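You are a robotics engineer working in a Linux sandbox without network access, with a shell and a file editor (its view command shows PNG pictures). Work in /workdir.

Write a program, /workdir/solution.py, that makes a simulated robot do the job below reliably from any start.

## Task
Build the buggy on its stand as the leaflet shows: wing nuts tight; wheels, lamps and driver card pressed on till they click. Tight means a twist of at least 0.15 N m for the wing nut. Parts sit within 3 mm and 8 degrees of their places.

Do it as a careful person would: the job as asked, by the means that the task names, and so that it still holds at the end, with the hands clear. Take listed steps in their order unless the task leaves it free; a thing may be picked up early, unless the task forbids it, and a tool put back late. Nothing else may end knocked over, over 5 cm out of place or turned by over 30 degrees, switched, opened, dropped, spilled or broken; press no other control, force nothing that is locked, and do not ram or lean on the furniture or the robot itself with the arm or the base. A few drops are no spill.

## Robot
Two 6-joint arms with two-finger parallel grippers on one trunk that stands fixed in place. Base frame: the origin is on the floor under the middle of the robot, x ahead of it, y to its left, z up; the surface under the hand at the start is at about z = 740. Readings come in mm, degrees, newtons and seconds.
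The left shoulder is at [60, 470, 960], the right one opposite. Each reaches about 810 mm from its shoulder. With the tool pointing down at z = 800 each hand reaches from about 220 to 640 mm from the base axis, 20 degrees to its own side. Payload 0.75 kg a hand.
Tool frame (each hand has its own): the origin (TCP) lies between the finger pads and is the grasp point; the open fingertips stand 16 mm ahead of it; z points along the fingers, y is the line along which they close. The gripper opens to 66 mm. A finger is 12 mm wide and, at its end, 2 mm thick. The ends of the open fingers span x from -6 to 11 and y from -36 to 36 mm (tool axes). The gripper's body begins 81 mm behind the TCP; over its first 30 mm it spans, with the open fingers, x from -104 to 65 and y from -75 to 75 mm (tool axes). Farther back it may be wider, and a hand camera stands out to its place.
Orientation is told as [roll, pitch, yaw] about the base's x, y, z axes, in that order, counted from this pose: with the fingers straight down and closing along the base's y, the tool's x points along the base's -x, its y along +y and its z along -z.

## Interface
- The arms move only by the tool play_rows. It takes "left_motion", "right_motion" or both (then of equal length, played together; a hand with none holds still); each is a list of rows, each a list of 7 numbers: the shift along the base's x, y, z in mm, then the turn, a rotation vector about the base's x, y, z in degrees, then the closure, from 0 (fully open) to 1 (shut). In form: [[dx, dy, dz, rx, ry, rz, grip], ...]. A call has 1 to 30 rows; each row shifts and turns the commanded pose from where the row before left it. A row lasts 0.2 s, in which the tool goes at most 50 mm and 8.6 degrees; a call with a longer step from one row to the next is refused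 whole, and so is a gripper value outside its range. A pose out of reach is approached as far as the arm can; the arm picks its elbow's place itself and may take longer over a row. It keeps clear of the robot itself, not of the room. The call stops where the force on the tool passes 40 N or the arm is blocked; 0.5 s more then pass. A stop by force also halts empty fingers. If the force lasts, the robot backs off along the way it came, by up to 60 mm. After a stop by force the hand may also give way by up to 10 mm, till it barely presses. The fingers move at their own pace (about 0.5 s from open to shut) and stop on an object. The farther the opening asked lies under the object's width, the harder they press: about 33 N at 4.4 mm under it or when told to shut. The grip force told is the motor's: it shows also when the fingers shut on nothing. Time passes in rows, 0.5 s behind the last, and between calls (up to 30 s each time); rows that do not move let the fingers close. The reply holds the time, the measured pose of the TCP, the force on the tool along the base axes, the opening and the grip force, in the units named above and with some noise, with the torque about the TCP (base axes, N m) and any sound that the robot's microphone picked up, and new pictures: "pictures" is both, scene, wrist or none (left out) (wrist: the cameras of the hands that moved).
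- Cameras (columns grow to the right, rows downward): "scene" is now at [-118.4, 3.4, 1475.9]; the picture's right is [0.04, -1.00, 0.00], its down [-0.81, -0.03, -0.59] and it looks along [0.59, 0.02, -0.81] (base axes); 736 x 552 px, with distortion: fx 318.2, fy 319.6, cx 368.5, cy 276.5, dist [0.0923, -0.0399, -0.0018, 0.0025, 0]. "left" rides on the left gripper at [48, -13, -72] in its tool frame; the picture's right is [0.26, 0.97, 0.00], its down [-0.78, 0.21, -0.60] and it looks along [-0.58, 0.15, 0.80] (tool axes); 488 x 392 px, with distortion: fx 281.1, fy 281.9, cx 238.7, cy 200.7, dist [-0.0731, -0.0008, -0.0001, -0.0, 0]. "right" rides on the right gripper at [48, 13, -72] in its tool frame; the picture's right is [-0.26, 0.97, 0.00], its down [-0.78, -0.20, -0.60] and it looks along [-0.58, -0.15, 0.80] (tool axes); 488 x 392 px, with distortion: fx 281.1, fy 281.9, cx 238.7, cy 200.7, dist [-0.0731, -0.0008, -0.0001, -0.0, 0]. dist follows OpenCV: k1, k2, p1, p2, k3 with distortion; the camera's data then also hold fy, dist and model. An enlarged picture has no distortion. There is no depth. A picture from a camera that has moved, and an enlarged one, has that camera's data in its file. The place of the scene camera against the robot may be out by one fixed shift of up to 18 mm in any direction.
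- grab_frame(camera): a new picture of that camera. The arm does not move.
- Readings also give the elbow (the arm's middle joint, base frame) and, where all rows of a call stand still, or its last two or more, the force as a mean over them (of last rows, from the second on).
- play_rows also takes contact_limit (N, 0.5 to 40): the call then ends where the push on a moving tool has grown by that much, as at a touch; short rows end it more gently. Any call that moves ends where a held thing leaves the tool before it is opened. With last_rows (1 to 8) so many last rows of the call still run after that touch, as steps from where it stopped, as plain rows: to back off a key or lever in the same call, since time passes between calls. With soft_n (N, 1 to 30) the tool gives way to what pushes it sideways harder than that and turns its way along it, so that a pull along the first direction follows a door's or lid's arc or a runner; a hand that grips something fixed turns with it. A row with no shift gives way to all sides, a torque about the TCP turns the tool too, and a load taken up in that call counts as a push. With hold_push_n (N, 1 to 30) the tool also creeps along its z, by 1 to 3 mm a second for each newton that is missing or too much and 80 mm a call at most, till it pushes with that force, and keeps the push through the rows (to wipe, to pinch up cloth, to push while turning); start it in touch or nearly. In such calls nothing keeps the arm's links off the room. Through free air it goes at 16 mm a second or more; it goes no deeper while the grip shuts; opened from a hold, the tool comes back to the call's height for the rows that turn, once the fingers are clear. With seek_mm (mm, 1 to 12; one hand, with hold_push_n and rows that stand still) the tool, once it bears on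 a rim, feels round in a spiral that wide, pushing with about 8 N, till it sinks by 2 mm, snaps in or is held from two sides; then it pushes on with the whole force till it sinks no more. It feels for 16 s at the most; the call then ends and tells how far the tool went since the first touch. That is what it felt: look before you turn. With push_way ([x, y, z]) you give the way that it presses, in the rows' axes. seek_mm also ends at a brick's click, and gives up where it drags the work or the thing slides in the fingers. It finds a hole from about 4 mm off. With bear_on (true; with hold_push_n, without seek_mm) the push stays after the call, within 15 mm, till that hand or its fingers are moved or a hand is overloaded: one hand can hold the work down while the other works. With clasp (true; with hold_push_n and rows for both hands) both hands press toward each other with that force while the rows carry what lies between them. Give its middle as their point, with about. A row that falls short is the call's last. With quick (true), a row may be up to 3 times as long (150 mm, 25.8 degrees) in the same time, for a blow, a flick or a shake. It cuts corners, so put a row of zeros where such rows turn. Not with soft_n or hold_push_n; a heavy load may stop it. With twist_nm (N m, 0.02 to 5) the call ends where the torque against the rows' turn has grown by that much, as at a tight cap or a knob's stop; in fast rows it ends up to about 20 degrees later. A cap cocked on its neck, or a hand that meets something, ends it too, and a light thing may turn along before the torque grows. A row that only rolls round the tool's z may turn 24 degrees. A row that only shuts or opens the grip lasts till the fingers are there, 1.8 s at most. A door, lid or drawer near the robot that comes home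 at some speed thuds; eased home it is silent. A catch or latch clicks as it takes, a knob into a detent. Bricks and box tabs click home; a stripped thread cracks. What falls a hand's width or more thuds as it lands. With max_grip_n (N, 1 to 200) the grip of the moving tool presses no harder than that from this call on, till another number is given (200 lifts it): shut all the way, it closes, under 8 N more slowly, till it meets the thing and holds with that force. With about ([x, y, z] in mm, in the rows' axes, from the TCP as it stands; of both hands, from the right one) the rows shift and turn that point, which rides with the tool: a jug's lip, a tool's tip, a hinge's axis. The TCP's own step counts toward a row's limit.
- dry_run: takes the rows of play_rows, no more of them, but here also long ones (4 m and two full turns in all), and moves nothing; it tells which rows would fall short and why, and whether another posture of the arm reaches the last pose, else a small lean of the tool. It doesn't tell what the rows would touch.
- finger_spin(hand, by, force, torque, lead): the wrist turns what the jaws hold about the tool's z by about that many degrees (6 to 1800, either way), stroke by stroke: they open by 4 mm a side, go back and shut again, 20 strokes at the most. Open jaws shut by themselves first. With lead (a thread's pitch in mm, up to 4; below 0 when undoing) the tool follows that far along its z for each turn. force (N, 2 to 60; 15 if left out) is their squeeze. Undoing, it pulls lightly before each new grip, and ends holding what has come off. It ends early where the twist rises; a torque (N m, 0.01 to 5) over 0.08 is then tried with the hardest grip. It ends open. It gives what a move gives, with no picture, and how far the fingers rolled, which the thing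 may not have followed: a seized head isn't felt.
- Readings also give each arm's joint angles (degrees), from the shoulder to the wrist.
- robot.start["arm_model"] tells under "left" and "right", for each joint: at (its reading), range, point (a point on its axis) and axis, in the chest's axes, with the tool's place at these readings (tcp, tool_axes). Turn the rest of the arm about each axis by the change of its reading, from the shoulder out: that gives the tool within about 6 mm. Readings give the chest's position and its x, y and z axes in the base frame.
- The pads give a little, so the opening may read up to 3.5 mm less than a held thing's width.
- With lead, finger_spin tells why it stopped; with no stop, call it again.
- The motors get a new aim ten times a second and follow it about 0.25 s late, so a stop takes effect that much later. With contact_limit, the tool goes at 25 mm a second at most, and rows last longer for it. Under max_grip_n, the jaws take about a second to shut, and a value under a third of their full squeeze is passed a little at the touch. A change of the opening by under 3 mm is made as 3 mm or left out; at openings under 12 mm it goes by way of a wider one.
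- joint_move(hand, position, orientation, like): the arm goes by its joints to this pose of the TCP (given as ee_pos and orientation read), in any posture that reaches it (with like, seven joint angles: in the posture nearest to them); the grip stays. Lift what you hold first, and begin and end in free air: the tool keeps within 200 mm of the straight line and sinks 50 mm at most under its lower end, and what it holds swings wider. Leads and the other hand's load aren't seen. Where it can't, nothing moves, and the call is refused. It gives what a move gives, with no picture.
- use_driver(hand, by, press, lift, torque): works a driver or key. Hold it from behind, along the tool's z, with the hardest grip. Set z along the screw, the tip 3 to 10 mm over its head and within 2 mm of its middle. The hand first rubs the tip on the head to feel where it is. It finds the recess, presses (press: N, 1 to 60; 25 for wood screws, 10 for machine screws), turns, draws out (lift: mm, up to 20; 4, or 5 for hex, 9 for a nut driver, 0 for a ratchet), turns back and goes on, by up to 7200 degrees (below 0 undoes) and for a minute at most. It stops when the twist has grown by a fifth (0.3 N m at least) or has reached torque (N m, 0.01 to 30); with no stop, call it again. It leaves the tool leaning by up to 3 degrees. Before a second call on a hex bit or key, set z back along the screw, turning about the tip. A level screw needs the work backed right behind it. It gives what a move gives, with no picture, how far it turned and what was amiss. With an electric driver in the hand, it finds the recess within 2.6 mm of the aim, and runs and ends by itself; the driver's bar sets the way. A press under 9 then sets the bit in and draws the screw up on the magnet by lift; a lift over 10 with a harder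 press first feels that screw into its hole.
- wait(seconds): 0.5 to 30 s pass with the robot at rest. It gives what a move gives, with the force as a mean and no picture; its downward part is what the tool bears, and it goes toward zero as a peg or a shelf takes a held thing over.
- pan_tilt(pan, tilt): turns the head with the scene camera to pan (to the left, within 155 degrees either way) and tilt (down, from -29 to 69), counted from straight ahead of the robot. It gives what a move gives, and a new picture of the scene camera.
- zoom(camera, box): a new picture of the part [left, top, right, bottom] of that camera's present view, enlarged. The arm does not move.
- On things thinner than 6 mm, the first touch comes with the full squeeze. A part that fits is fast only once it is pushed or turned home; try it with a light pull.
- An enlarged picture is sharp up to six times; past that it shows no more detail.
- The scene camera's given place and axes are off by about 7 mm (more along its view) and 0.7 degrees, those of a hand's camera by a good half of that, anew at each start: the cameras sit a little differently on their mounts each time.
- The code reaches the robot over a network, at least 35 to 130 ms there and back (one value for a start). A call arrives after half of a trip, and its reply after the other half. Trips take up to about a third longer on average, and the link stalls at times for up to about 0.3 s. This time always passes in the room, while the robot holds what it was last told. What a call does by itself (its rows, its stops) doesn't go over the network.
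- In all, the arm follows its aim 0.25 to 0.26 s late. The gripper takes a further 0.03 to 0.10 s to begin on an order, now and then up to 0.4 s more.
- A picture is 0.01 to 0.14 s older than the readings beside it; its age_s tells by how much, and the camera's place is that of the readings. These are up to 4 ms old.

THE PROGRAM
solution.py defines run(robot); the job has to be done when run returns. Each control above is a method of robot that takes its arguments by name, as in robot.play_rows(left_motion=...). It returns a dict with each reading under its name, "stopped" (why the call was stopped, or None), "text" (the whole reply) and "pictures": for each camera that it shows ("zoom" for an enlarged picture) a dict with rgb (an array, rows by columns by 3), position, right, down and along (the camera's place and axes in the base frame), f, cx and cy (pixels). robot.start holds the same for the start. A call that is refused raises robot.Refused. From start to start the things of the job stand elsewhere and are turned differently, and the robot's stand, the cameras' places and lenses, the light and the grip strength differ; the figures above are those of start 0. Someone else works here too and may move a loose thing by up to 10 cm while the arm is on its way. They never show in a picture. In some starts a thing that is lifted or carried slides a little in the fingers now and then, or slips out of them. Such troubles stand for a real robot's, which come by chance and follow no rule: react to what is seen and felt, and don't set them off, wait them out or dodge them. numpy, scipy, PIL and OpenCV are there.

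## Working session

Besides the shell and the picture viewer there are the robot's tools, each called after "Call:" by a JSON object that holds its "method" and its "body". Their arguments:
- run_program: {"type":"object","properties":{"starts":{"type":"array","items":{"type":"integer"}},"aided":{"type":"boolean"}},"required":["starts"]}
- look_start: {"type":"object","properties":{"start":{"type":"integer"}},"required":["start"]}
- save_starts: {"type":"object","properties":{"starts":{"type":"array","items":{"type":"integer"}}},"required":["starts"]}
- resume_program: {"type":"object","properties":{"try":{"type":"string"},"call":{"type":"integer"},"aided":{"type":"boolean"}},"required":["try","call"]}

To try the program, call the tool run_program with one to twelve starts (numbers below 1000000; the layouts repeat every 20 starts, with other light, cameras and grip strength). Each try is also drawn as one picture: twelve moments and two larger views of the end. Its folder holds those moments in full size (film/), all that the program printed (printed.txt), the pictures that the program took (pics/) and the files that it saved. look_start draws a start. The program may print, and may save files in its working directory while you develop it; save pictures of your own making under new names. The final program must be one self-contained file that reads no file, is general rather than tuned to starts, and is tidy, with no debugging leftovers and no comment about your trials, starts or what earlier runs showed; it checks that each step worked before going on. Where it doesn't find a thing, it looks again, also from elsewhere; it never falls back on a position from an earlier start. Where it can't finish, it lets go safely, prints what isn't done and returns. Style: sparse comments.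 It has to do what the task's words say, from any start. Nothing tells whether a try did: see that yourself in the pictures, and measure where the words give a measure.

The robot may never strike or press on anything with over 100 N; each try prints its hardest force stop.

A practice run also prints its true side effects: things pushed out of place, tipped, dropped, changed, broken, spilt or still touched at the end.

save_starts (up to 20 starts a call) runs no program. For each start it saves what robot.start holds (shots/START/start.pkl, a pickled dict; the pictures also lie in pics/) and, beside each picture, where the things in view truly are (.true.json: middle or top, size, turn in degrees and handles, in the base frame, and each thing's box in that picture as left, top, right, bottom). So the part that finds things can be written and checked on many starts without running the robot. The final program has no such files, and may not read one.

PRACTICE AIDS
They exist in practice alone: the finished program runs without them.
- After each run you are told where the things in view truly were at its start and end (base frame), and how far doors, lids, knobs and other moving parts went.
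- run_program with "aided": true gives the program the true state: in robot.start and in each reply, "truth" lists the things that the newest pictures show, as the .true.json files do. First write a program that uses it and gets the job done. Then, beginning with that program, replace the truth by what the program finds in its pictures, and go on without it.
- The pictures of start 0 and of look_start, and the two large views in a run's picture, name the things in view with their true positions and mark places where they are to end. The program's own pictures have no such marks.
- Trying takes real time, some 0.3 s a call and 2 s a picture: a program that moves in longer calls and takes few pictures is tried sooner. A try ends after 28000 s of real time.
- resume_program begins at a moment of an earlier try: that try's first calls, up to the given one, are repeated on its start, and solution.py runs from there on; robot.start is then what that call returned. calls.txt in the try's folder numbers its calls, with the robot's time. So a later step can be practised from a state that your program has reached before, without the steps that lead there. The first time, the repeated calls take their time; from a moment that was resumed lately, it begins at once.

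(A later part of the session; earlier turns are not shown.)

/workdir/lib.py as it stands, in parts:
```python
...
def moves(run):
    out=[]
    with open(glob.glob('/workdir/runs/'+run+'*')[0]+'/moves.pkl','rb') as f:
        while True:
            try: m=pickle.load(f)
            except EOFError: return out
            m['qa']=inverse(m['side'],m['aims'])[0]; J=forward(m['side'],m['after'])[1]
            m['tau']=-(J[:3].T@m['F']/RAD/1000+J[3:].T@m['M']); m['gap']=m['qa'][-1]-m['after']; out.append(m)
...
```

```bash
cd /workdir; cat t56.py; ./r t56.py 047_start59 386 426 2>&1 | cut -c1-220 | head -90; awk '$1>=386 && $1<=450' runs/047_start59/log.txt | cut -c1-200
```

```text
from lib import *
ms=moves(sys.argv[1]); a,b=int(sys.argv[2]),int(sys.argv[3])
for m in ms:
    if a<=m['n']<=b:
        d=between(forward(m['side'],m['before'])[0],forward(m['side'],m['after'])[0])
        print(m['n'],len(m['aims'])-1,'q',m['after'].round(1),'dq',(m['after']-m['before']).round(1),'daim',(m['qa'][-1]-m['qa'][0]).round(1),'gap',m['gap'].round(1),'dp',d[:3].round(1),'F',m['F'].round(0))
386 29 q [ 41.2  59.8  38.7   2.2  65.4 -36.3] dq [  -0.1   -0.1   -0.4    1.9   -1.5 -171.4] daim [  -0.4   -1.1    1.     2.    -1.5 -222.4] gap [ -0.2  -1.   -1.    0.2   1.  -50.9] dp [ 2.1 -8.4  5.4] F [-3.  2. -1.]
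389 1 q [ 41.1  59.8  38.6   2.3  65.8 -36.4] dq [-0.   0.1 -0.2  0.   0.3 -0. ] daim [ 0.  0.  0.  0. -0.  0.] gap [-0.2 -1.1 -1.2 -0.1  0.1 -0. ] dp [-0.2  0.2  0.2] F [-13.   9.  -2.]
390 5 q [41.7 63.3 25.5 -0.9 76.3  0.5] dq [  0.5   3.5 -13.1  -3.2  10.4  36.8] daim [  0.4   2.7 -10.4  -3.    9.   37.1] gap [-0.3 -2.   1.5  0.1 -1.4  0.2] dp [ 7.1 -0.5 31. ] F [ 6. -6.  0.]
391 1 q [41.6 63.4 26.4 -0.8 75.7 10.1] dq [-0.   0.2  0.9  0.1 -0.6  9.6] daim [0.  0.  0.  0.  0.  9.8] gap [-0.3 -2.1  0.6  0.  -0.8  0.4] dp [-1.   1.  -6.8] F [ 12. -11.  -1.]
393 3 q [ 41.6  63.2  27.8  -0.9  74.9 -43. ] dq [ -0.   -0.2   1.5  -0.1  -0.8 -53.1] daim [  0.    0.    0.    0.    0.  -54.1] gap [-0.3 -1.9 -0.9  0.1 -0.  -0.6] dp [-1.   1.8 -5.9] F [-2.  1. -4.]
394 7 q [ 43.8  66.3  19.3  -6.4  79.6 -16.6] dq [ 2.2  3.1 -8.5 -5.6  4.7 26.4] daim [ 2.7  4.5 -6.4 -5.8  3.9 27.5] gap [ 0.2 -0.5  1.3 -0.2 -0.8  0.5] dp [ 0.7 -8.2 14.6] F [-5.  5.  6.]
395 3 q [ 43.8  67.4  22.9  -6.4  77.5 -16.1] dq [ 0.   1.1  3.6 -0.  -2.1  0.5] daim [ 0.1  1.5  0.8  0.1 -0.5  0.1] gap [ 0.3 -0.1 -1.5 -0.1  0.8  0. ] dp [ -5.2   4.1 -32.7] F [-1.  2.  2.]
396 1 q [ 44.   66.5  20.7  -6.6  79.2 -16. ] dq [ 0.2 -0.9 -2.2 -0.2  1.7  0.1] daim [ 0.2  0.1 -0.8 -0.1  0.3 -0.5] gap [ 0.3  0.9 -0.1 -0.  -0.6 -0.5] dp [ 1.6 -3.2 22.4] F [-26.  26.   8.]
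397 2 q [ 44.   67.1  21.4  -6.5  78.4 -16.3] dq [ 0.   0.6  0.7  0.1 -0.8 -0.2] daim [-0.3 -0.1  0.9  0.2 -0.4  0.5] gap [-0.1  0.1  0.1  0.1 -0.2  0.2] dp [ -0.9   0.1 -10.7] F [-7.  6.  7.]
398 1 q [ 44.   67.2  22.4  -6.4  77.6 -16. ] dq [-0.   0.1  1.   0.2 -0.8  0.2] daim [-0.2  0.4  0.5 -0.1 -0.4  0. ] gap [-0.3  0.4 -0.4 -0.1  0.2 -0.1] dp [-1.   0.1 -6.5] F [-8.  6.  7.]
399 1 q [ 44.   67.1  23.4  -6.5  77.5 -16.2] dq [ 0.  -0.1  1.  -0.1 -0.1 -0.2] daim [-0.1  0.2  0.1 -0.2  0.4 -0.5] gap [-0.4  0.7 -1.3 -0.2  0.7 -0.4] dp [-2.   2.3 -5. ] F [ 15. -15.  -3.]
402 1 q [ 44.   65.5  19.   -6.6  79.7 -16.3] dq [-0.  -1.7 -4.4 -0.   1.7 -0.1] daim [-0.2  1.2 -1.3 -0.1 -0.2 -0.2] gap [-0.3  2.2  2.  -0.1 -1.9 -0.2] dp [ 8.3 -7.5 44.1] F [-14.  12.   3.]
406 6 q [ 43.7  66.4  19.4  -6.5  79.4 -16.7] dq [-0.4  0.3 -0.2  0.   0.  -0.4] daim [-0.5  4.8 -4.9  0.1  2.5 -0.3] gap [-0.3  3.2 -6.6  0.1  3.1  0. ] dp [ 2.5  3.  -2.2] F [ 13. -13.  -3.]
409 4 q [ 43.7  66.1  17.9  -6.4  79.7 -16.7] dq [ 0.   0.2 -1.1  0.1 -0.1  0.1] daim [ 0.6  5.2 -3.9  0.2  1.5  0.2] gap [ 0.3  4.4 -3.8  0.1  1.7  0.1] dp [ 2.  -2.8  5.1] F [ 7. -6. -0.]
412 5 q [ 43.6  66.2  17.5  -6.4  80.  -16.5] dq [-0.   0.3  0.8  0.  -0.7  0.3] daim [ 0.6  5.1 -1.5 -0.2  0.8  0.3] gap [ 0.3  3.7 -2.5 -0.2  1.1 -0.1] dp [-0.1  0.2 -7.7] F [-21.  21.  13.]
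413 4 q [ 43.7  67.4  14.6  -6.2  82.  -16.9] dq [ 0.1  1.2 -2.9  0.2  2.  -0.4] daim [ 0.  -0.1  0.3 -0.  -0.2 -0.4] gap [ 0.2  2.4  0.8 -0.4 -1.1 -0.1] dp [-1.7 -0.6  2.1] F [ 1. -1. -1.]
416 5 q [ 43.7  65.3  17.4  -6.5  80.2 -16.6] dq [-0.  -0.9  1.9 -0.4 -1.6  0.2] daim [ 0.5  3.   3.3 -0.4 -2.2  0.6] gap [ 0.3  4.  -0.9 -0.1  0.1  0.2] dp [ 2.1 -0.2  0.3] F [-25.  25.  16.]
417 5 q [ 43.7  66.9  19.8  -6.6  79.2 -16.4] dq [ 0.   1.6  2.4 -0.1 -1.   0.3] daim [ 0.  -0.2  0.4  0.1 -0.2 -0.3] gap [ 0.3  2.2 -2.8  0.1  0.9 -0.4] dp [ -4.6   4.  -31.3] F [-26.  25.   8.]
418 2 q [ 43.8  66.4  19.1  -6.4  79.1 -17. ] dq [ 0.  -0.4 -0.7  0.2 -0.1 -0.6] daim [-0.6 -0.1  1.2  0.1 -0.2 -0.1] gap [-0.4  2.6 -0.9 -0.   0.7  0.1] dp [ 1.5 -3.   9.1] F [ 13. -12.  -3.]
422 21 q [ -4.5 -15.7 112.4   0.3  83.9  -4.1] dq [-48.3 -82.1  91.8   6.7   5.8  12.9] daim [-48.3 -81.2  94.3   6.5   4.2  13. ] gap [-0.3 -0.  -0.4 -0.1 -0.2 -0. ] dp [-213.   453.9  181.2] F [-2. -0.  2.]
386 592s STOP stopped in row 23 (left hand): the torque grew by the amount asked; the commanded pose is now the measured one
386 592s key stopped in row 23 (left hand) the torque grew by the amount asked; the commanded pose is now the measured one
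388 594s rolled -133.08 37.13 off [0.6 -0.1 2.5] w 16.60 twist 0.09 over 6.96
392 597s look left [-0.5 0.9 0.3 0.0 -0.2 -0.2] [0.6 0.6 0.5 0.2 0.2 0.2] 0.53 317.99 0
392 597s chassis [0.1 0.8 -0.5 0.0 -0.2 -1.4] 0.57 452.80
392 597s nut [55.0 0.4 28.5] turned -0.51 tilt 0.05 0.71 1 height 0.09
394 601s came [5.9 -2.7 30.9]
399 606s STOP stopped in row 1 (left hand): the force on the tool passed its limit at 40 N (the readings are from after the stop); the commanded pose is now the measured one
399 606s key stops so far 1, the hardest at 40 N
399 606s key stopped in row 1 (left hand) the force on the tool passed its limit at 40 N (the readings are from after the 
402 608s STOP stopped in row 1 (left hand): the force on the tool passed its limit at 40 N (the readings are from after the stop); the commanded pose is now the measured one
405 610s look left [-2.5 1.5 -0.2 0.1 0.1 0.0] [0.6 0.6 0.5 0.2 0.2 0.2] 0.62 249.59 0
406 612s STOP stopped in row 6 (left hand): the force on the tool passed its limit at 40 N (the readings are from after the stop); the commanded pose is now the measured one
406 612s key stopped in row 6 (left hand) the force on the tool passed its limit at 40 N (the readings are from after the 
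408 613s came [5.2 -0.4 36.3]
409 615s STOP stopped in row 4 (left hand): the force on the tool passed its limit at 40 N (the readings are from after the stop); the commanded pose is now the measured one
409 615s key stopped in row 4 (left hand) the force on the tool passed its limit at 40 N (the readings are from after the 
413 619s STOP stopped in row 2 (left hand): the force on the tool passed its limit at 40 N (the readings are from after the stop); the commanded pose is now the measured one
413 619s key stopped in row 2 (left hand) the force on the tool passed its limit at 40 N (the readings are from after the 
418 625s STOP stopped in row 2 (left hand): the force on the tool passed its limit at 40 N (the readings are from after the stop); the commanded pose is now the measured one
421 626s look left [-0.9 0.7 -0.1 -0.1 -0.1 -0.0] [0.5 0.5 0.5 0.1 0.1 0.1] 0.62 240.96 0
421 626s TROUBLE the fingers do not get round the rear wing nut
426 632s survey [('wheel', 0.76), ('wheel', 0.75), ('wheel', 0.74), ('wheel', 0.74), ('_', 0.63), ('driver card', 0.84), ('_', 0.44), ('lamp', 0.85), ('lamp', 0.77), ('flag mast', 0.76), ('_', 0.59), 
426 632s CHECKPOINT in rear wing nut real 1058
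427 632s look left [-0.5 0.5 1.2 0.2 0.4 0.2] [0.8 0.6 0.7 0.2 0.2 0.2] 0.48 349.47 0
427 632s chassis [0.1 0.6 0.0 0.0 0.0 -1.4] 0.00 0
427 632s PLACED rear wing nut [-0.0 -0.0 0.0 0.0 0.0 0.0] out 0.00 0.00 0
427 632s PLACED rear wing nut [-0.0 -0.0 4.0 0.0 0.0 0.0] out 4.00 0.00 0
427 632s PLACED rear wing nut [-0.0 -0.0 8.0 0.0 0.0 0.0] out 8.00 0.00 0
427 632s PLACED rear wing nut [-0.0 -0.0 12.0 0.0 0.0 0.0] out 12.00 0.00 0
429 646s look left [-0.1 -0.4 -0.0 0.1 -0.1 0.2] [0.6 0.6 0.5 0.2 0.2 0.2] 0.49 410.63 0
429 646s chassis [0.1 0.3 -0.3 0.0 -0.0 -1.3] 0.49 497.83
429 646s PLACED rear wing nut [-0.4 0.1 -0.2 -0.5 0.3 1.0] out -0.12 0.73 66.99
430 649s spanner left lean 13
431 649s look left [-0.4 -0.4 0.0 0.1 -0.0 0.0] [0.6 0.6 0.5 0.2 0.2 0.2] 0.59 306.98 0
431 649s chassis [0.0 0.3 -0.6 -0.0 -0.2 -1.3] 0.53 425.26
431 649s nut [54.8 0.3 28.5] turned 0.59 tilt 1.05 0.73 1 height -0.12
432 651s came [-1.0 3.0 -3.4]
440 656s look left [0.1 -0.8 -0.3 0.0 -0.1 0.0] [0.4 0.4 0.4 0.1 0.1 0.1] 0.58 303.04 0
441 658s came [-0.8 3.9 -5.1]
445 661s engaged [0.4 0.3 1.6 -0.3 -0.2 -0.0]
446 665s STOP stopped in row 9 (left hand): the torque grew by the amount asked; the commanded pose is now the measured one
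446 665s key stopped in row 9 (left hand) the torque grew by the amount asked; the commanded pose is now the measured one
448 666s rolled -6.68 53.40 off [-0.7 1.5 2.3] w 16.00 twist 0.06 over 6.49
```

```bash
cd /workdir; sed -n 388,424p runs/047_start59/calls.txt | cut -c1-330
```

```text
388 593.9 s joint_move
389 594.7 s play_rows
390 596.4 s play_rows
391 597.1 s play_rows
392 597.2 s zoom
393 598.7 s play_rows
394 600.7 s play_rows
395 601.9 s play_rows
396 602.6 s play_rows
397 603.6 s play_rows
398 604.6 s play_rows
399 605.7 s play_rows
400 606.5 s joint_move
401 607.2 s joint_move
402 608.3 s play_rows
403 609.1 s joint_move
404 609.9 s joint_move
405 609.9 s zoom
406 611.9 s play_rows
407 612.6 s joint_move
408 613.4 s joint_move
409 615.0 s play_rows
410 615.8 s joint_move
411 616.5 s joint_move
412 618.1 s play_rows
413 619.0 s play_rows
414 619.8 s joint_move
415 620.6 s joint_move
416 622.2 s play_rows
417 623.9 s play_rows
418 624.9 s play_rows
419 625.7 s joint_move
420 626.5 s joint_move
421 626.6 s zoom
422 631.5 s play_rows
423 632.5 s pan_tilt
424 632.6 s zoom
```

```bash
cd /workdir; grep -h "spanner" runs/04[4-7]_*/log.txt | awk '{print $4,$6}' | sort | uniq -c | tr '\n' ';'; grep spanner runs/047_start59/log.txt; cat src/45_hand.py; cat > t92.py <<'E'
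from lib import *
import glob,re
for d in sorted(glob.glob('/workdir/runs/04[4-7]_*')):
    run=d.split('/')[-1]
    ms={m['n']:m for m in moves(run)}
    out=[]
    for l in open(d+'/log.txt'):
        if ' swing ' in l and l.split()[3]=='-16.67':
            n=int(l.split()[0])
            if n in ms: out.append(round(float(ms[n]['after'][2]),0))
    came=[l.split('came')[1].strip() for l in open(d+'/log.txt') if ' came ' in l and abs(float(l.split()[-1].strip(']')))>9]
    print(run,out,came)
E
./r t92.py
```

```text
     13 left 0;      7 left 10;      1 left 12;      1 left 13;      2 left 4;      1 left 6;      1 left 8;      2 left 9;259 318s spanner left lean 12
430 649s spanner left lean 13
531 770s spanner left lean 0
# ---------------------------------------------------------------- gripper and arm geometry

TIP = vec(4.2, 0, 16)
WIDE = 66.0
LENS, GAZE = vec(48, 0, -72), vec(-0.59, 0, 0.81)
UPPER, FORE, HAND, CROOK = math.hypot(59.55, 300), 300.0, 199.75, math.degrees(math.atan2(59.55, 300))
STIFFNESS = vec(1.38, 4.6, 4.0, 1.36, 0.645, 0.55)  # N m for a degree
LIMITS = np.array([[-175, 175], [-104, 70], [2, 178], [-175, 175], [10, 126], [-175, 175]], float)


def make_finger(s):
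    blade = Solid([[(-0.9, 0, 16), (9.2, 0, 16), (9.2, s * 1.5, 16), (-0.9, s * 1.5, 16)],
                   [(-19.6, s * 5.2, -33), (18.4, s * 5.2, -33), (18.4, s * 23.5, -33), (-19.6, s * 23.5, -33)]], GRIPPER)
    blade.smooth[:] = True
    bulge = [(-19.9, -33), (18.4, -33), (27, -40), (31, -48), (27, -57), (-24, -57), (-29, -48)]
    return Shape([blade, prism(bulge, s * 5, s * 29, GRIPPER, 'y', trust=0), box(-22, 21, s * 6, s * 28, -74, -57, GRIPPER, trust=0)])


FINGERS = {s: make_finger(s) for s in BOTH}
PALM = Shape([box(-22, 20, -75, 75, -102, -73, GRIPPER), box(-33, 20, -60, 60, -102, -90, GRIPPER),
              box(38, 68, -28, 28, -96, -66, GRIPPER), box(18, 60, -22, 22, -120, -90, GRIPPER),
              box(-38, 18, -20, 20, -134, -100, GRIPPER), box(-115, -38, -24, 24, -140, -93, GRIPPER),
              box(-28, 28, -36, 36, -230, -134, GRIPPER)])
FINGER_SKIN = np.concatenate([skin(s, gap) for s, gap in zip(FINGERS[1].solids, (3.5, 9, 12))])
PALM_SKIN = np.concatenate([skin(s, 14) for s in PALM.solids])


def hand_points(opening):
    one = FINGER_SKIN + Y * opening / 2
    return np.r_[one, one * (1, -1, 1), PALM_SKIN]


def hand_slack(points):
    """The farther from the fingertips, the less well a point's place is known."""
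    return np.clip((10 - points[:, 2]) * 0.055, 0, 7)


def finger_things(T, opening):
    return [(FINGERS[s], T @ pose(s * Y * opening / 2)) for s in BOTH]


def clearance(points, things, slack=0.0, enough=8.0):
    """The least distance from the points, less their slack, to the things; no more than `enough`."""
    least, reach = enough, enough + np.max(slack)
    slack = np.broadcast_to(slack, len(points))
    lo, hi = points.min(0) - reach, points.max(0) + reach
    for shape, T in things:
        c = apply(T, shape.centre)
        if norm(c - np.clip(c, lo, hi)) > shape.radius:
            continue
        P = (points - T[:3, 3]) @ T[:3, :3]
        near = ((P > shape.lo - reach) & (P < shape.hi + reach)).all(1)
        if not near.any():
            continue
        P, give = P[near], slack[near]
        for j in np.nonzero(((shape.los < P.max(0) + reach) & (shape.his > P.min(0) - reach)).all(1))[0]:
            s = shape.solids[j]
            least = min(least, ((P @ s.n.T - s.d).max(1) - give).min())
    return float(least)


def hand_room(T, opening, things, spare=1.0, enough=4.0):
    """How far the hand at T keeps from the things, with `spare` times its slack; no more than `enough`."""
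    points, back = hand_points(opening), inv(T)
    least = clearance(apply(T, points), things, hand_slack(points) * spare, enough)
    thin = [np.c_[apply(back @ U, shape.spikes[:, :3]), shape.spikes[:, 3]] for shape, U in things if len(shape.spikes)]
    if thin and least > 0:
        thin, hand = np.concatenate(thin), finger_things(np.eye(4), opening) + [(PALM, np.eye(4))]
        least = clearance(thin[:, :3], hand, thin[:, 3] + hand_slack(thin) * spare, least)
    return least


def about_z(a):
    c, s = math.cos(a * RAD), math.sin(a * RAD)
    return np.array([[c, -s, 0], [s, c, 0], [0, 0, 1]])


def about_y(a):
    c, s = math.cos(a * RAD), math.sin(a * RAD)
    return np.array([[c, 0, s], [0, 1, 0], [-s, 0, c]])


def forward(side, q):
    """The tool's pose in the base frame, and its Jacobian about the TCP for degrees."""
    shoulder = vec(60, 470 * side, 960)
    A = about_z(-side * q[0])
    B = A @ about_y(q[1])
    C = B @ about_y(q[2])
    D = C @ about_z(-side * q[3])
    R = D @ about_y(q[4]) @ about_z(-side * q[5])
    elbow = shoulder + B @ vec(59.55, 0, 300)
    wrist = elbow + C[:, 2] * FORE
    tcp = wrist + R[:, 2] * HAND
    axes = np.array([-side * Z, A[:, 1], A[:, 1], -side * C[:, 2], D[:, 1], -side * R[:, 2]])
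    levers = tcp - np.array([shoulder, shoulder, elbow, wrist, wrist, wrist])
    return pose(tcp, R), np.c_[np.cross(axes, levers) * RAD, axes].T


def inverse(side, T):
    """Joint angles for one or many tool poses in the base frame, and the wrist's distance from the shoulder."""
    R = T[..., :3, :3]
    W = T[..., :3, 3] - R[..., 2] * HAND - vec(60, 470 * side, 960)
    d = np.linalg.norm(W, axis=-1)
    az, dip = np.arctan2(W[..., 1], W[..., 0]), np.arccos(W[..., 2] / d)
    a = np.arccos(np.clip((UPPER ** 2 + d ** 2 - FORE ** 2) / (2 * UPPER * d), -1, 1))
    b = np.arccos(np.clip((FORE ** 2 + d ** 2 - UPPER ** 2) / (2 * FORE * d), -1, 1))
    ca, sa, cb, sb = [v[..., None] for v in (np.cos(az), np.sin(az), np.cos(dip + b), np.sin(dip + b))]
    u, v, w = ca * R[..., 0, :] + sa * R[..., 1, :], ca * R[..., 1, :] - sa * R[..., 0, :], R[..., 2, :]
    u, w = cb * u - sb * w, sb * u + cb * w
    q = [-side * az, dip - a - CROOK * RAD, a + b + CROOK * RAD, -side * np.arctan2(v[..., 2], u[..., 2]),
         np.arccos(np.clip(w[..., 2], -1, 1)), -side * np.arctan2(w[..., 1], -w[..., 0])]
    return np.stack(q, -1) / RAD, d


def within(q, d, margin=0.0, reach=603.0):
    return ((q >= LIMITS[:, 0] + margin) & (q <= LIMITS[:, 1] - margin)).all(-1) & (d < reach)
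044_start48 [] []
045_start50 [] ['[-2.8 -3.6 13.2]', '[-2.5 -4.3 13.0]', '[-2.1 -5.3 13.2]', '[1.7 2.3 9.9]', '[1.7 -1.6 13.5]', '[2.2 -1.4 11.2]', '[2.1 0.2 10.2]', '[1.8 -2.4 14.6]', '[1.8 -2.9 14.7]', '[2.1 -3.4 14.6]']
045_start52 [33.0, 66.0] []
045_start54 [38.0, 61.0, 59.0] []
045_start63 [] []
046_start55 [36.0, 60.0, 58.0] []
046_start56 [48.0, 82.0] []
046_start70 [38.0, 56.0] []
046_start83 [32.0, 39.0, 58.0] []
047_start47 [60.0, 87.0] []
047_start57 [36.0, 67.0] ['[-1.4 0.5 -9.7]']
047_start59 [40.0, 38.0, 37.0, 54.0] ['[5.9 -2.7 30.9]', '[5.2 -0.4 36.3]']
047_start98 [58.0, 86.0] []
```

```bash
cd /workdir; cat src/81_fit.py; cat lib.py
```

```text
# ---------------------------------------------------------------- fitting parts

# A part that seems to stand out of its seat by less than this is home.
HOME = 2.8


class Thumb:
    """A free hand's fingertips, to push along `way` on the handiest of some points."""
    POSTURES = np.array([about_z(yaw) @ about_y(-lean) @ DOWN @ about_z(roll) for lean in (0, 12, 25, 38, 50, 62)
                         for yaw in range(0, 360 if lean else 1, 15) for roll in range(0, 360, 30)])

    def __init__(self, cell, arms, points, way, opening=0.0, clear=4.0):
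        self.way, self.opening, R = way, opening, self.POSTURES
        corners = vec(*[(x, s * (opening / 2 + 1.5), 0) for x in (-5, 5) for s in BOTH])
        past = (way @ R @ corners.T).max(1)
        T, found = np.tile(np.eye(4), (len(R), 1, 1)), []
        for rank, point in enumerate(points):
            T[:, :3, :3], T[:, :3, 3] = R, point - R @ TIP - np.outer(past, way)
            for arm in arms:
                cost = strain(arm, T) + 1.5 * (1 - R[:, :, 2] @ way) + 0.3 * past + 0.1 * rank
                found += [(cost[i], arm, T[i].copy()) for i in np.argsort(cost)[:3000 // len(points)] if np.isfinite(cost[i])]
        best, things = (np.inf,), cell.obstacles()
        for cost, arm, T in sorted(found, key=lambda f: f[0]):
            if cost > best[0]:
                break
            other, before = cell.other(arm), shifted(T, -way * clear)
            short = clear - hand_room(before, opening, things, 1, clear)
            busy = other.part or other.braced is not None
            apart = hand_room(before, opening, other.body() + [(PALM, other.tool)], 0, 110) if busy and short < 3 else 110
            if short < 3 and apart > 30:
                best = min(best, (cost + 0.35 * short ** 1.5 + (110 - apart) / 40, arm, T), key=lambda b: b[0])
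        if len(best) == 1:
            raise Trouble('no fingertip gets to where it has to press')
        self.arm, self.T = best[1:]
        dev.note('thumb', self.arm.name, best[0], apply(self.T, TIP), 'lean', angle(self.T[:3, 2], -Z))  #dev

    def come(self):
        arm, way, T = self.arm, self.way, self.T
        arm.closure = 1 - self.opening / WIDE
        arm.travel(shifted(T, Z * 16 - way * 14))
        arm.look()
        arm.glide(shifted(T, -way * 14), shifted(T, -way * 7), pace=6)
        arm.look()
        arm.glide(shifted(T, -way * 3), pace=4)
        arm.settle(shifted(T, -way * 2), -way)
        arm.creep(way * 3.5)
        dev.note('thumb off', between(T, arm.tool, apply(T, TIP)))  #dev

    def push(self, force):
        return self.arm.push(force, apply(self.T, TIP))

    def leave(self):
        self.arm.relax()
        self.arm.glide(shifted(self.T, -self.way * 12), shifted(self.T, Z * 18 - self.way * 16), pace=8)


def press(cell, arm, way, at, room, most):
    """Pushes ever harder till something clicks or the hand has gone on by `room`."""
    clicks, start = cell.clicks, apply(arm.tool, TIP)
    for force in range(3, most + 1, 3):
        stopped = arm.push(way * force, at)
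        dev.note('push', force, 'gone', apply(arm.tool, TIP) - start, 'F', arm.force)  #dev
        if stopped or cell.clicks > clicks or force > 3 and (apply(arm.tool, TIP) - start) @ way > room:
            break
    arm.relax()


def hold_board(cell, arm, x):
    """Sets the fingertips of a free hand on the mat."""
    edge = TABLE_TOP.lo[0] + cell.table[0, 3]
    for ys in ((215, 180, 250, 290), (330, 360, 300)):
        spots = [vec(max(x + dx, edge), y * arm.side, 0) for dx in (0, -25, 25, -50, -75) for y in ys]
        try:
            helper = Thumb(cell, [arm], spots, -Z, clear=9)
            helper.come()
            return helper
        except Trouble as trouble:  #dev
            dev.note('TROUBLE helper', trouble); arm.rise()  #dev
        except Trouble:
            arm.rise()
    raise Trouble('the board cannot be held')


def press_level(cell, arm, way, room):
    """Presses a wheel on till it clicks. The board lies loose, so the other hand holds it; the chassis is kept from rising."""
    clicks, at, level = cell.clicks, arm.load[:3, 3], apply(arm.tool, TIP)[2]
    helper, hold, down = hold_board(cell, cell.other(arm), at[0]), 0.0, 6.0 * arm.pulls(way)
    start = apply(arm.tool, TIP) - apply(helper.arm.tool, TIP)
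    for force in range(3, 31, 3):
        hold = np.clip(hold + 0.8 * (28 - helper.arm.force[2]), 5, 22)
        if helper.push(-Z * hold - way * np.clip(force - 6, 0, 16) / 2) or cell.clicks > clicks:
            break
        stopped, tip = arm.push(way * force - Z * (down + force / 8), at), apply(arm.tool, TIP)
        dev.note('push', force, 'down', down, 'hold', hold, 'gone', tip - apply(helper.arm.tool, TIP) - start, 'rise', tip[2] - level, 'F', arm.force, helper.arm.force, apply(helper.arm.tool, TIP) - apply(helper.T, TIP))  #dev
        if stopped or cell.clicks > clicks or (tip - apply(helper.arm.tool, TIP) - start) @ way > room + 6:
            break
        down = min(down + 3 * max(tip[2] - level - 0.4, 0), 13)
    arm.relax()
    helper.leave()


def nearest_goal(kind, goal, T):
    """The pose nearest to T in which a part is at its goal."""
    best = max(goal @ kind.twins, key=lambda U: np.trace(U[:3, :3].T @ T[:3, :3]))
    if kind.axis is not None or kind is NUT:
        axis = best[:3, :3] @ (Z if kind is NUT else kind.axis)
        best = motion(np.r_[0, 0, 0, axis * (between(best, T)[3:] @ axis)], best[:3, 3]) @ best
    return best


class Fitting:
    """Brings the part in an arm's hand into its seat. Heights count from where it enters, against the seat's way."""

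    def __init__(self, cell, arm, seat, leg):
        self.cell, self.arm, self.seat, self.way = cell, arm, seat, seat.way
        self.goal, self.leave, self.planned = shifted(leg.to, seat.way * seat.drop), leg.leave, arm.grasp
        self.end, self.unseen, self.lost, self.entered, self.turn = seat.drop - seat.travel, 0, 0, False, 0.0
        inward = self.goal[:3, :3].T @ self.way
        self.keys = seat.kind.keys + inward * (seat.kind.shape.points @ inward).max()

    @property
    def target(self):
        return motion(np.r_[0, 0, 0, self.way * self.turn], apply(self.goal, self.keys.mean(0))) @ self.goal

    def at(self, height, aside=0.0):
        return shifted(self.target, aside - self.way * (self.seat.travel + height)) @ self.arm.grasp

    @property
    def offsets(self):
        return apply(self.arm.load, self.keys) - apply(self.target, self.keys) + self.way * self.seat.travel

    @property
    def height(self):
        return float(-self.offsets.mean(0) @ self.way)

    def state(self, tag):  #dev
        off = self.offsets  #dev
        dev.note('  ', tag, 'aside', (off - np.outer(off @ self.way, self.way)).mean(0), 'h', -off @ self.way, 'turn', between(self.goal, self.arm.load)[3:], 'F', self.arm.force)  #dev

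    def measure(self):
        cell, arm, kind = self.cell, self.arm, self.seat.kind
        view = arm.look()
        self.unseen = 0 if follow_load(cell, arm, view) else self.unseen + 1
        self.lost = 0 if view.sure else self.lost + 1
        chassis = follow_chassis(cell, arm, view)
        self.goal = nearest_goal(kind, chassis @ self.seat.T, arm.load)
        dev.snap(view, arm.body()[2:] + [(CHASSIS, chassis)], [t for t in cell.things() if t[0] is not CHASSIS] + arm.body()[:2], 'ins')  #dev
        self.state('seen')  #dev

    def check_grasp(self):
        """A part that has slid in the fingers may no longer reach its seat."""
        arm = self.arm
        if self.unseen > 2 or self.lost > 1:
            self.cell.failures.append((arm, self.at(self.end)))
            raise Trouble(f'the {self.seat.name} is not seen at its seat')
        if norm(between(self.planned, arm.grasp, apply(arm.grasp, TIP)) * (1, 1, 1, 0.3, 0.3, 0.3)) > 3:
            T, self.planned = self.at(self.end), arm.grasp
            leave = stance(arm, T, arm.width, arm.body(T)[2:], self.cell.obstacles(), self.way, 3 - self.end, HELD)
            if leave is None:
                raise Trouble(f'the {self.seat.name} has slid in the fingers')
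            self.leave = leave

    def come(self):
        self.arm.travel(shifted(self.at(8), Z * 14))
        self.measure()

    def enter(self):
        """Tries lightly, again and again, till the part has gone in."""
        arm, way, depth = self.arm, self.way, self.seat.ledge + 1.2
        for attempt in range(20):
            self.check_grasp()
            slant = arm.slant(self.goal[:3, 3], way, BOTH[attempt // 6 % 2])
            aside = np.cross(way, self.cell.rng.normal(size=3)) * min(0.9, 0.07 * attempt)
            if len(self.keys) > 1:
                self.turn = self.cell.rng.normal() * min(1.1, 0.11 * attempt) / norm(self.keys[1] - self.keys[0]) / RAD
            lift = [shifted(arm.tool, -way * 5)] if self.height < 3 else []
            arm.glide(*lift, self.at(0, aside - slant * 8), self.at(0, aside - slant * 4.5), pace=5)
            self.state('glide')  #dev
            if attempt % 3 == 0:
                self.measure()
            for _ in range(3):
                if self.height > 2.2:
                    arm.creep(arm.onward(aside - slant * max(1.4, self.height - 4) - self.offsets.mean(0), slant))
                    self.state('creep')  #dev
            step = arm.onward(aside - self.offsets.mean(0), slant)
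            miss = self.offsets + step - aside
            if self.height > -depth and np.linalg.norm(np.cross(miss, way), axis=1).max() > self.seat.room + 0.6:
                continue
            arm.creep(step + way * (depth + 2))
            self.state('stroke')  #dev
            if self.height < -depth:
                self.measure()
                if self.height < -depth and not self.lost and self.lower():
                    dev.note('ENTERED', self.seat.name, attempt)  #dev
                    self.entered = True
                    return
        self.cell.failures.append((arm, self.at(self.end)))
        raise Trouble(f'the {self.seat.name} does not go in')

    def lower(self):
        """Slides the part on as far as it goes freely. If it jams, draws it out again."""
        for beyond, short in ((1.5, 1.5), (3, 2), (4, 2.5)):
            self.arm.glide(self.at(self.end - beyond), pace=4)
            self.measure()
            if self.height < self.end + (4 if self.seat.click else short):
                return True
            if self.height > -1.6:
                break
        self.draw_back(3)
        return False

    def draw_back(self, height):
        self.arm.glide(shifted(self.arm.tool, -self.way * max(height - self.height, 1)), pace=4)


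def insert(cell, arm, seat, leg):
    part, fitting, clicks = arm.part, Fitting(cell, arm, seat, leg), cell.clicks
    fitting.come()
    try:
        fitting.enter()
        dev.checkpoint(cell, 'entered', fitting=fitting, arm=arm)  #dev
        room = fitting.height - fitting.end + 4.5
        if seat.kind is WHEEL and cell.clicks == clicks:
            press_level(cell, arm, seat.way, room)
        elif seat.click and cell.clicks == clicks:
            press(cell, arm, seat.way, arm.load[:3, 3], room, 27)
    except Trouble as trouble:
        # A part that has gone in, or has left the fingers here, is looked for in its seat.
        dev.note('trouble in insert', trouble)  #dev
        arm.relax()
        if arm.part and not fitting.entered:
            fitting.draw_back(8)
            raise
    part.T = nearest_goal(seat.kind, cell.chassis @ seat.T, arm.load)
    part.seat, seat.part = seat, part
    try:
        let_go(arm, fitting.leave)
    finally:
        seat.fast = seat.click and cell.clicks > clicks


def standing_out(cell, arm, seat):
    """Looks at a part in its seat. Returns how well it is seen, and by how much it stands out."""
    part, way, view, found = seat.part, seat.way, arm.look(), []
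    goal = nearest_goal(seat.kind, follow_chassis(cell, arm, view) @ seat.T, part.T)
    for height in np.arange(0, seat.travel + 3, 4):
        T = shifted(goal, -way * height)
        fit = track(view, [(seat.kind.shape, T)], cell.things(part) + arm.body(), T[:3, 3], spread(0.8 + abs(way), 1.5), 300)
        off = apply(fit.M @ T, seat.kind.outline) - apply(goal, seat.kind.outline)
        out = float((-off @ way).mean() + (-off @ way).max()) / 2
        dev.note('PLACED', seat.name, between(goal, fit.M @ T), 'out', out, fit.quality, fit.points)  #dev
        if fit.quality > 0.38 and fit.points > 20 and norm(np.cross(off.mean(0), way)) < 2.5 and out > -3.5:
            found.append((fit.quality - 0.06 * (height > 0), out))
            if fit.quality > 0.6:
                break
    dev.snap(view, [(seat.kind.shape, shifted(goal, -way * max(found, default=(0, 0))[1]))], cell.things(part) + arm.body(), 'placed')  #dev
    return max(found, default=(0, 0))


def examine(cell, arm, seat):
    """By how much a part stands out of its seat, seen from where the hand is and if need be from elsewhere."""
    part, home = seat.part, seat.travel if seat.kind is NUT else HOME
    seen = [standing_out(cell, arm, seat)]
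    for arm in (arm, cell.other(arm)):
        if not any(quality > 0.48 and out < home for quality, out in seen):
            T = cell.vantage(arm, part.centre, 170)[0]
            if T is not None:
                arm.travel(T)
                seen.append(standing_out(cell, arm, seat))
    quality, out = max(seen, key=lambda s: s[0] - 0.1 * (s[1] > home))
    if not quality or out > max(home, seat.travel - 2):
        part.T, part.seat, seat.part, seat.fast = shifted(part.T, -seat.way * out), None, None, False
        raise Trouble(f'the {seat.name} is not in its seat')
    return out


def press_home(cell, seat, out):
    """Presses on a part that stands out of its seat or has not clicked. Returns the arm that did."""
    kind, way, part, clicks = seat.kind, seat.way, seat.part, cell.clicks
    goal, part.T = part.T, shifted(part.T, -way * max(out, 0))
    centre = apply(part.T, kind.keys.mean(0))
    spot = centre + way * (((apply(part.T, kind.shape.points) - centre) @ way).min() if kind is not MAST else 0)
    try:
        thumb = Thumb(cell, cell.arms, [spot + Z * -0.7 * (kind is LAMP)], way, 5.0 * (kind is LAMP))
        thumb.come()
    finally:
        part.T = goal
    press(cell, thumb.arm, way, spot, out + 8, 30 if seat.click else 9)
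    thumb.leave()
    seat.fast = seat.fast or seat.click and cell.clicks > clicks
    return thumb.arm


def press_wheel(cell, seat, out):
    """Takes a wheel that has not clicked by its tyre again, and presses it on. Returns the arm that did."""
    part, goal, clicks = seat.part, seat.part.T, cell.clicks
    part.T = shifted(goal, -seat.way * max(out, 0))
    try:
        leg = make_plan(cell, part, seat)
        if not leg:
            raise Trouble(f'there is no way to take the {seat.name}')
        arm, take = leg.arm, leg.take
        arm.closure = 1 - take.opening / WIDE
        arm.travel(shifted(take.T, take.back * 28 + Z * 8))
        arm.look()
        close_on(cell, arm, part, leg)
        try:
            press_level(cell, arm, seat.way, out + 4.5)
        finally:
            arm.relax()
            let_go(arm, take)
    finally:
        part.T, seat.fast = goal, cell.clicks > clicks
    return arm


def seat_chassis(cell, arm):
    """A level push may leave the chassis riding on a wall of its stand; then it is nudged back. Returns the arm last used."""
    for _ in range(5):
        fit = fit_chassis(cell, arm, arm.look(), spread((0.8, 1.5, 1.2), (1.5, 0.5, 1.2)))
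        T = fit.M @ cell.chassis
        side = 1 if T[2, 1] > 0 else -1
        dev.note('RISE', apply(T, Y * 46 * side)[2] - ON_STAND[2, 3], side)  #dev
        if fit.quality > 0.4 and fit.points > 100:
            if apply(T, Y * 46 * side)[2] < ON_STAND[2, 3] + 2.1:
                break
            ends = sorted((apply(T, vec(x, 46 * side, 3.5)) for x in (15, -15)), key=lambda p: -side * p[1])
            thumb = Thumb(cell, cell.arms, ends[:1], -side * Y)
            thumb.come()
            thumb.arm.creep(thumb.way * (side * ends[0][1] - 44))
            thumb.push(thumb.way * 4)
            dev.note('NUDGED', between(thumb.T, thumb.arm.tool), thumb.arm.force)  #dev
            thumb.leave()
            arm = thumb.arm
        above = cell.vantage(arm, ON_STAND[:3, 3] + cell.rng.uniform(-30, 30, 3) * (1, 1, 0), 200)[0]
        if above is not None:
            arm.travel(above)
    return arm
import glob,os,sys
sys.path.insert(0,'/workdir')
import dev
for _f in sorted(glob.glob('/workdir/src/*.py')):
    exec(compile(open(_f).read(),_f,'exec'))
import pickle
from tools_m import montage
np.set_printoptions(precision=2,suppress=True,linewidth=170)
def overlay(v,movers,others=(),scale=1,count=1500):
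    im=cv2.resize(v.rgb[...,::-1],None,fx=scale,fy=scale,interpolation=cv2.INTER_CUBIC)
    e=Edges(v,list(movers),list(others),4,count)
    if e.n:
        met=(e.score*np.exp(-.5*(e.offset/1.5)**2)).max(1)
        for p,m in zip(e.uv,met):
            cv2.circle(im,tuple(int(round(((x+.5)*scale-.5)*16)) for x in p),12,(0,255,0) if m>.4 else (0,0,255),-1,cv2.LINE_AA,4)
    return im
def render(v,things):
    uv=np.stack(np.meshgrid(np.arange(v.w),np.arange(v.h)),-1).reshape(-1,2).astype(float)
    return cast(things,v.T[:3,3],v.rays(uv))[1].reshape(v.h,v.w,3).astype(np.uint8)[...,::-1].copy()
def ortho(v,x0,x1,y0,y1,z,s):
    xs=np.arange(x1,x0,-1/s);ys=np.arange(y1,y0,-1/s)
    P=np.stack(np.broadcast_arrays(xs[:,None],ys[None,:],z),-1).astype(float)
    uv=v.project(P)[0].astype(np.float32)
    return cv2.remap(v.rgb[...,::-1],uv[...,0],uv[...,1],cv2.INTER_CUBIC)
def lastrun(s=None):
    return sorted(glob.glob('/workdir/runs/*_start%s'%('*' if s is None else s)))[-1]
def loadpic(f):
    import json
    d=json.load(open(f[:-4]+'.json')); d['rgb']=cv2.imread(f)[...,::-1].copy(); return d

def loadsnap(f):
    d=pickle.load(open(f,'rb'))
    v=View(dict(rgb=cv2.imdecode(d['png'],1)[...,::-1],f=d['f'],cx=d['c'][0],cy=d['c'][1]),d['T'])
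    return v,[(eval(n),T) for n,T in d['movers']],[(eval(n),T) for n,T in d['others']]
def moves(run):
    out=[]
    with open(glob.glob('/workdir/runs/'+run+'*')[0]+'/moves.pkl','rb') as f:
        while True:
            try: m=pickle.load(f)
            except EOFError: return out
            m['qa']=inverse(m['side'],m['aims'])[0]; J=forward(m['side'],m['after'])[1]
            m['tau']=-(J[:3].T@m['F']/RAD/1000+J[3:].T@m['M']); m['gap']=m['qa'][-1]-m['after']; out.append(m)
def scatter(series,w=460,h=300,title=''):
    im=np.full((h,w,3),255,np.uint8); from plot import COL
    xs=np.concatenate([s[0] for s in series]);ys=np.concatenate([s[1] for s in series])
    x0,x1,y0,y1=*np.percentile(xs,(.3,99.7)),*np.percentile(ys,(.3,99.7))
    def ticks(a,b):
        st=10**np.floor(np.log10((b-a)/2+1e-9)); st*=5 if (b-a)/st>14 else 2 if (b-a)/st>7 else 1
        return np.arange(np.ceil(a/st)*st,b,st)
    fx=lambda x:35+(x-x0)/(x1-x0+1e-9)*(w-45); fy=lambda y:h-18-(y-y0)/(y1-y0+1e-9)*(h-28)
    for y in ticks(y0,y1): cv2.line(im,(30,int(fy(y))),(w,int(fy(y))),(225,225,225)); cv2.putText(im,'%g'%round(y,3),(0,int(fy(y))+3),0,.33,(0,0,0))
    for x in ticks(x0,x1): cv2.line(im,(int(fx(x)),0),(int(fx(x)),h-14),(225,225,225)); cv2.putText(im,'%g'%round(x,3),(int(fx(x))-8,h-3),0,.33,(0,0,0))
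    for k,(x,y) in enumerate(series):
        for a,b in zip(x,y): cv2.circle(im,(int(fx(a)*16),int(fy(b)*16)),24,COL[k%6],-1,cv2.LINE_AA,4)
    cv2.putText(im,title,(40,14),0,.5,(0,0,0)); return im
def ck(path):
    return dev.load('/workdir/runs/'+path,None,globals())[0]
```

```bash
cd /workdir; awk '$1>=645 && $1<=690' runs/047_start57/log.txt | grep -vE " (look|key|load|chassis|part) " | cut -c1-200;  ./r t56.py 047_start57 648 660 | cut -c1-220; awk '$1>=750 && $1<=795' runs/047_start98/log.txt | grep -vE " (look|key|load|chassis|part) " | cut -c1-200;  ./r t56.py 047_start98 753 764 | cut -c1-220
```

```text
646 987s push 9 down 0.00 hold 22.00 gone [0.2 1.2 0.1] rise -0.10 F [-10.9 -24.0 7.0] [-3.4 4.0 28.8] [0.1 0.6 0.1]
648 989s push 12 down 0.00 hold 21.36 gone [0.3 1.8 0.0] rise -0.32 F [-8.9 -23.9 8.4] [-1.4 5.1 28.1] [0.1 0.7 -0.0]
650 991s push 15 down 0.00 hold 21.28 gone [-0.1 3.9 0.1] rise -0.42 F [-3.0 -18.7 10.2] [-0.4 6.8 28.6] [0.5 0.7 -0.2]
652 992s push 18 down 0.00 hold 20.80 gone [-0.2 4.0 -0.0] rise -0.53 F [-6.2 -25.1 12.1] [-0.3 8.6 29.3] [0.6 0.8 -0.2]
654 994s push 21 down 0.00 hold 19.76 gone [-0.1 4.4 -0.3] rise -0.84 F [-3.9 -26.6 12.6] [-4.2 12.0 27.5] [0.8 1.1 -0.2]
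656 996s STOP stopped in row 1 (right hand): the force on the tool passed its limit at 40 N (the readings are from after the stop); the commanded pose is now the measured one
658 998s push 24 down 0.00 hold 20.16 gone [-0.3 4.6 -0.7] rise -0.65 F [-5.1 -6.6 -0.8] [3.5 -2.4 -1.8] [1.1 0.3 0.4]
661 1002s CHECKPOINT in front right wheel real 1787
662 1002s RISE -0.21 1
663 1002s PLACED front right wheel [0.1 -1.3 -0.5 0.0 -1.5 -0.4] out 1.36 0.68 158.51
672 1013s pinch off [-0.4 -0.2 0.4 -0.1 -0.2 -0.4]
673 1014s width 50.50 52
673 1014s thumb left 0.20 [-41.2 250.0 0.0] lean 0.00
679 1021s thumb off [-0.3 0.3 0.3 0.1 0.1 0.1]
681 1023s push 3 down 0.00 hold 16.16 gone [-0.3 0.6 1.2] rise 1.40 F [-9.1 -15.3 0.7] [-1.3 -0.9 26.3] [0.2 0.4 0.1]
683 1025s push 6 down 2.99 hold 17.52 gone [-0.2 1.2 0.8] rise 0.88 F [-1.5 -7.2 3.2] [-1.9 -0.1 23.6] [0.2 0.5 -0.0]
685 1026s push 9 down 4.44 hold 21.04 gone [-0.2 1.3 -0.7] rise -0.63 F [-5.6 -15.4 4.1] [-6.9 3.3 25.7] [0.3 0.7 -0.0]
687 1028s SOUND ['snap']
687 1028s push 12 down 4.44 hold 22.00 gone [-0.3 2.4 -0.8] rise -0.94 F [-2.2 -14.5 8.1] [-3.8 4.4 26.0] [0.3 0.8 -0.2]
648 1 q [ 53.5  50.   62.9   7.5  62.1 -36.3] dq [ 0.   0.1 -0.1  0.1 -0.1 -0. ] daim [ 0.6 -0.1 -0.2  0.2 -0.8  0. ] gap [ 2.8 -0.9 -1.6  1.3 -3.2  0. ] dp [ 0.1  0.6 -0.2] F [ -9. -24.   8.]
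649 1 q [ 28.4  25.5 117.7  -1.1  37.5  24.8] dq [-0.  0. -0.  0.  0. -0.] daim [ 0.4 -0.  -0.1  0.1 -0.2  0. ] gap [ 1.4  1.2  0.6  0.7 -1.1 -0.1] dp [ 0.1 -0.   0. ] F [ 0.  6. 30.]
650 1 q [ 53.7  49.8  63.2   7.4  61.3 -36.1] dq [ 0.1 -0.2  0.4 -0.  -0.9  0.1] daim [ 0.6 -0.1 -0.2  0.2 -0.8  0. ] gap [ 3.3 -0.9 -2.1  1.6 -3.1 -0.1] dp [-0.1  1.8 -0.1] F [ -3. -19.  10.]
651 1 q [ 28.4  25.6 117.7  -1.2  37.4  24.8] dq [ 0.  -0.   0.1 -0.1 -0.1  0.1] daim [ 0.4 -0.1 -0.1  0.1 -0.2  0. ] gap [ 1.7  1.1  0.4  0.9 -1.2 -0.2] dp [ 0. -0.  0.] F [-0.  8. 28.]
652 1 q [ 53.7  49.8  63.2   7.5  61.1 -36.2] dq [-0.  -0.   0.1  0.1 -0.1 -0.1] daim [ 0.6 -0.1 -0.2  0.2 -0.8  0. ] gap [ 3.9 -0.9 -2.3  1.7 -3.8 -0.1] dp [ 0.1  0.1 -0.1] F [ -6. -25.  12.]
653 1 q [ 28.4  25.6 117.6  -1.3  37.4  25. ] dq [0. 0. 0. 0. 0. 0.] daim [ 0.4 -0.1 -0.1  0.1 -0.2  0. ] gap [ 2.   1.   0.4  1.2 -1.4 -0.3] dp [ 0. -0.  0.] F [-4. 12. 28.]
654 1 q [ 53.7  49.9  63.1   7.5  61.  -35.7] dq [ 0.   0.1 -0.1  0.  -0.1  0.5] daim [ 0.6 -0.1 -0.2  0.2 -0.8  0. ] gap [ 4.5 -1.1 -2.4  1.9 -4.5 -0.6] dp [ 0.3  0.6 -0.3] F [ -4. -27.  13.]
655 1 q [ 28.4  25.6 117.6  -1.3  37.4  25. ] dq [-0. -0.  0. -0. -0. -0.] daim [ 0.1  0.  -0.   0.  -0.1  0. ] gap [ 2.2  1.   0.4  1.2 -1.5 -0.3] dp [ 0.   0.1 -0. ] F [-3. 13. 28.]
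656 1 q [ 53.6  50.   63.1   7.6  61.2 -35.7] dq [-0.   0.  -0.1 -0.   0.3  0. ] daim [ 0.6 -0.1 -0.2  0.2 -0.5  0. ] gap [ 5.2 -1.1 -2.5  2.1 -5.2 -0.5] dp [-0.1 -0.5  0.1] F [3. 4. 2.]
659 5 q [ 28.5  20.1 117.4  -0.9  42.9  25. ] dq [-0.  -5.4 -0.4  0.4  5.7 -0.1] daim [-0.2 -5.8 -0.9  0.5  5.7 -0.1] gap [-0.2 -1.5 -0.8  0.2  0.1 -0.3] dp [-0.5 -0.4 35.3] F [-2. -0. -7.]
660 1 q [ 53.6  49.9  63.1   7.6  60.8 -35.7] dq [ 0.  -0.1  0.2  0.  -0.7  0.1] daim [-0.  0.  0.  0.  0. -0.] gap [ 0.1 -1.2 -0.8 -0.1  0.2  0.3] dp [0.7 1.4 0.2] F [ 0.  1. -0.]
755 1188s thumb off [-0.3 -0.2 0.6 -0.2 -0.0 -0.0]
757 1189s push 3 down 0.00 hold 14.64 gone [-0.2 0.4 0.1] rise -0.21 F [-4.1 -12.2 6.6] [-5.2 3.5 20.2] [-0.1 -0.1 0.3]
759 1191s push 6 down 0.00 hold 20.88 gone [-0.0 0.7 0.3] rise -0.32 F [-3.8 -14.5 9.0] [-6.1 5.3 28.6] [0.1 0.2 -0.0]
761 1193s STOP stopped in row 1 (right hand): the force on the tool passed its limit at 40 N (the readings are from after the stop); the commanded pose is now the measured one
763 1194s push 9 down 0.00 hold 20.40 gone [0.1 0.2 -0.2] rise 0.11 F [-1.8 -5.8 1.5] [-2.9 1.1 -0.7] [-0.1 -0.3 0.9]
766 1198s CHECKPOINT in front right wheel real 2102
767 1198s RISE -0.06 1
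768 1198s PLACED front right wheel [-0.0 -1.1 -0.4 0.2 0.6 -0.5] out 1.26 0.74 155.71
776 1208s pinch off [0.5 0.7 0.3 0.1 -0.1 0.0]
777 1209s width 50.90 52
777 1209s thumb left 0.20 [-41.9 250.0 0.0] lean 0.00
783 1215s thumb off [-0.3 -0.5 0.2 -0.2 0.0 0.2]
785 1217s push 3 down 0.00 hold 13.84 gone [-0.5 1.5 0.6] rise 0.50 F [3.7 5.0 -1.1] [-3.2 0.3 20.3] [-0.2 -0.4 -0.0]
787 1218s push 6 down 0.31 hold 20.00 gone [-0.4 1.9 0.2] rise -0.01 F [4.8 3.1 3.4] [1.2 -0.8 25.7] [-0.1 -0.3 -0.2]
789 1220s push 9 down 0.31 hold 21.84 gone [-0.4 2.5 0.4] rise 0.08 F [1.3 -5.2 3.4] [-1.1 0.2 25.6] [-0.1 -0.2 -0.3]
791 1221s push 12 down 0.31 hold 22.00 gone [-0.2 2.7 0.5] rise 0.18 F [1.0 -8.0 5.9] [-3.4 3.2 27.8] [-0.0 0.0 -0.3]
793 1223s SOUND ['snap']
793 1223s push 15 down 0.31 hold 22.00 gone [-0.4 4.2 0.5] rise 0.17 F [-3.8 -19.4 5.2] [-0.7 2.5 30.2] [0.0 0.0 -0.3]
754 2 q [ 21.1  20.4 127.3  -0.2  30.6  24.1] dq [ 0.1  1.  -0.1 -0.  -0.9 -0. ] daim [ 0.6  0.9 -0.7 -0.2 -0.7  0.1] gap [ 0.4 -0.2 -0.9 -0.2  0.1  0.5] dp [ 0.6 -0.6 -5.4] F [-5.  3.  4.]
755 1 q [ 21.1  20.8 127.3  -0.1  30.1  24. ] dq [-0.   0.3  0.   0.1 -0.5 -0.1] daim [-0.   0.6 -0.  -0.  -0.6  0. ] gap [ 0.4  0.  -0.9 -0.3 -0.   0.6] dp [ 0.3 -0.3 -1.9] F [-5.  4. 10.]
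756 1 q [ 21.2  20.8 127.3  -0.6  30.1  24.7] dq [ 0.2  0.1 -0.  -0.5 -0.   0.7] daim [-0.   1.   0.5 -0.  -0.1 -0. ] gap [ 0.2  1.  -0.4  0.1 -0.1 -0.1] dp [ 0.1 -0.2 -0.3] F [-4.  4. 20.]
757 1 q [ 64.   53.1  58.9 -15.5  52.1 -19.3] dq [ 0.   0.1 -0.1 -0.   0.1  0.1] daim [ 0.7 -0.1 -0.2  0.1 -0.9  0. ] gap [ 1.  -0.5 -1.2  0.3 -1.2  0.2] dp [0.  0.2 0. ] F [ -4. -12.   7.]
758 1 q [ 21.3  20.9 127.2  -0.7  30.1  24.9] dq [-0.  0. -0. -0. -0. -0.] daim [-0.   0.4  0.2  0.  -0.   0. ] gap [ 0.2  1.4 -0.1  0.3 -0.1 -0.3] dp [ 0.1 -0.  -0.2] F [-7.  4. 29.]
759 1 q [ 63.9  53.1  58.9 -15.4  51.9 -19.3] dq [-0.   0.1 -0.1  0.  -0.1 -0. ] daim [ 0.7 -0.1 -0.2  0.1 -0.9  0. ] gap [ 1.7 -0.6 -1.4  0.3 -1.9  0.2] dp [ 0.2  0.4 -0.1] F [ -4. -14.   9.]
760 1 q [ 21.2  20.9 127.2  -0.7  30.1  24.8] dq [-0.1 -0.   0.   0.2 -0.  -0.2] daim [ 0.3 -0.1 -0.1  0.1 -0.2  0. ] gap [ 0.6  1.3 -0.2  0.4 -0.4 -0.2] dp [ 0.1 -0.   0.1] F [-7.  6. 29.]
761 1 q [ 64.   53.1  58.8 -15.5  52.1 -19.3] dq [ 0.  -0.  -0.   0.   0.2 -0.1] daim [ 0.7 -0.1 -0.2  0.1 -0.9  0. ] gap [ 2.4 -0.7 -1.6  0.6 -3.   0.2] dp [-0.3 -0.6  0. ] F [-1. -2.  3.]
764 5 q [ 21.2  15.  126.6  -0.3  36.4  24.5] dq [-0.1 -5.8 -0.6  0.4  6.  -0.4] daim [-0.3 -6.4 -0.8  0.3  6.2 -0.8] gap [-0.2 -1.4 -0.7  0.2  0.2 -0.6] dp [ 1.6 -0.5 34.4] F [-1. -0. -6.]
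```

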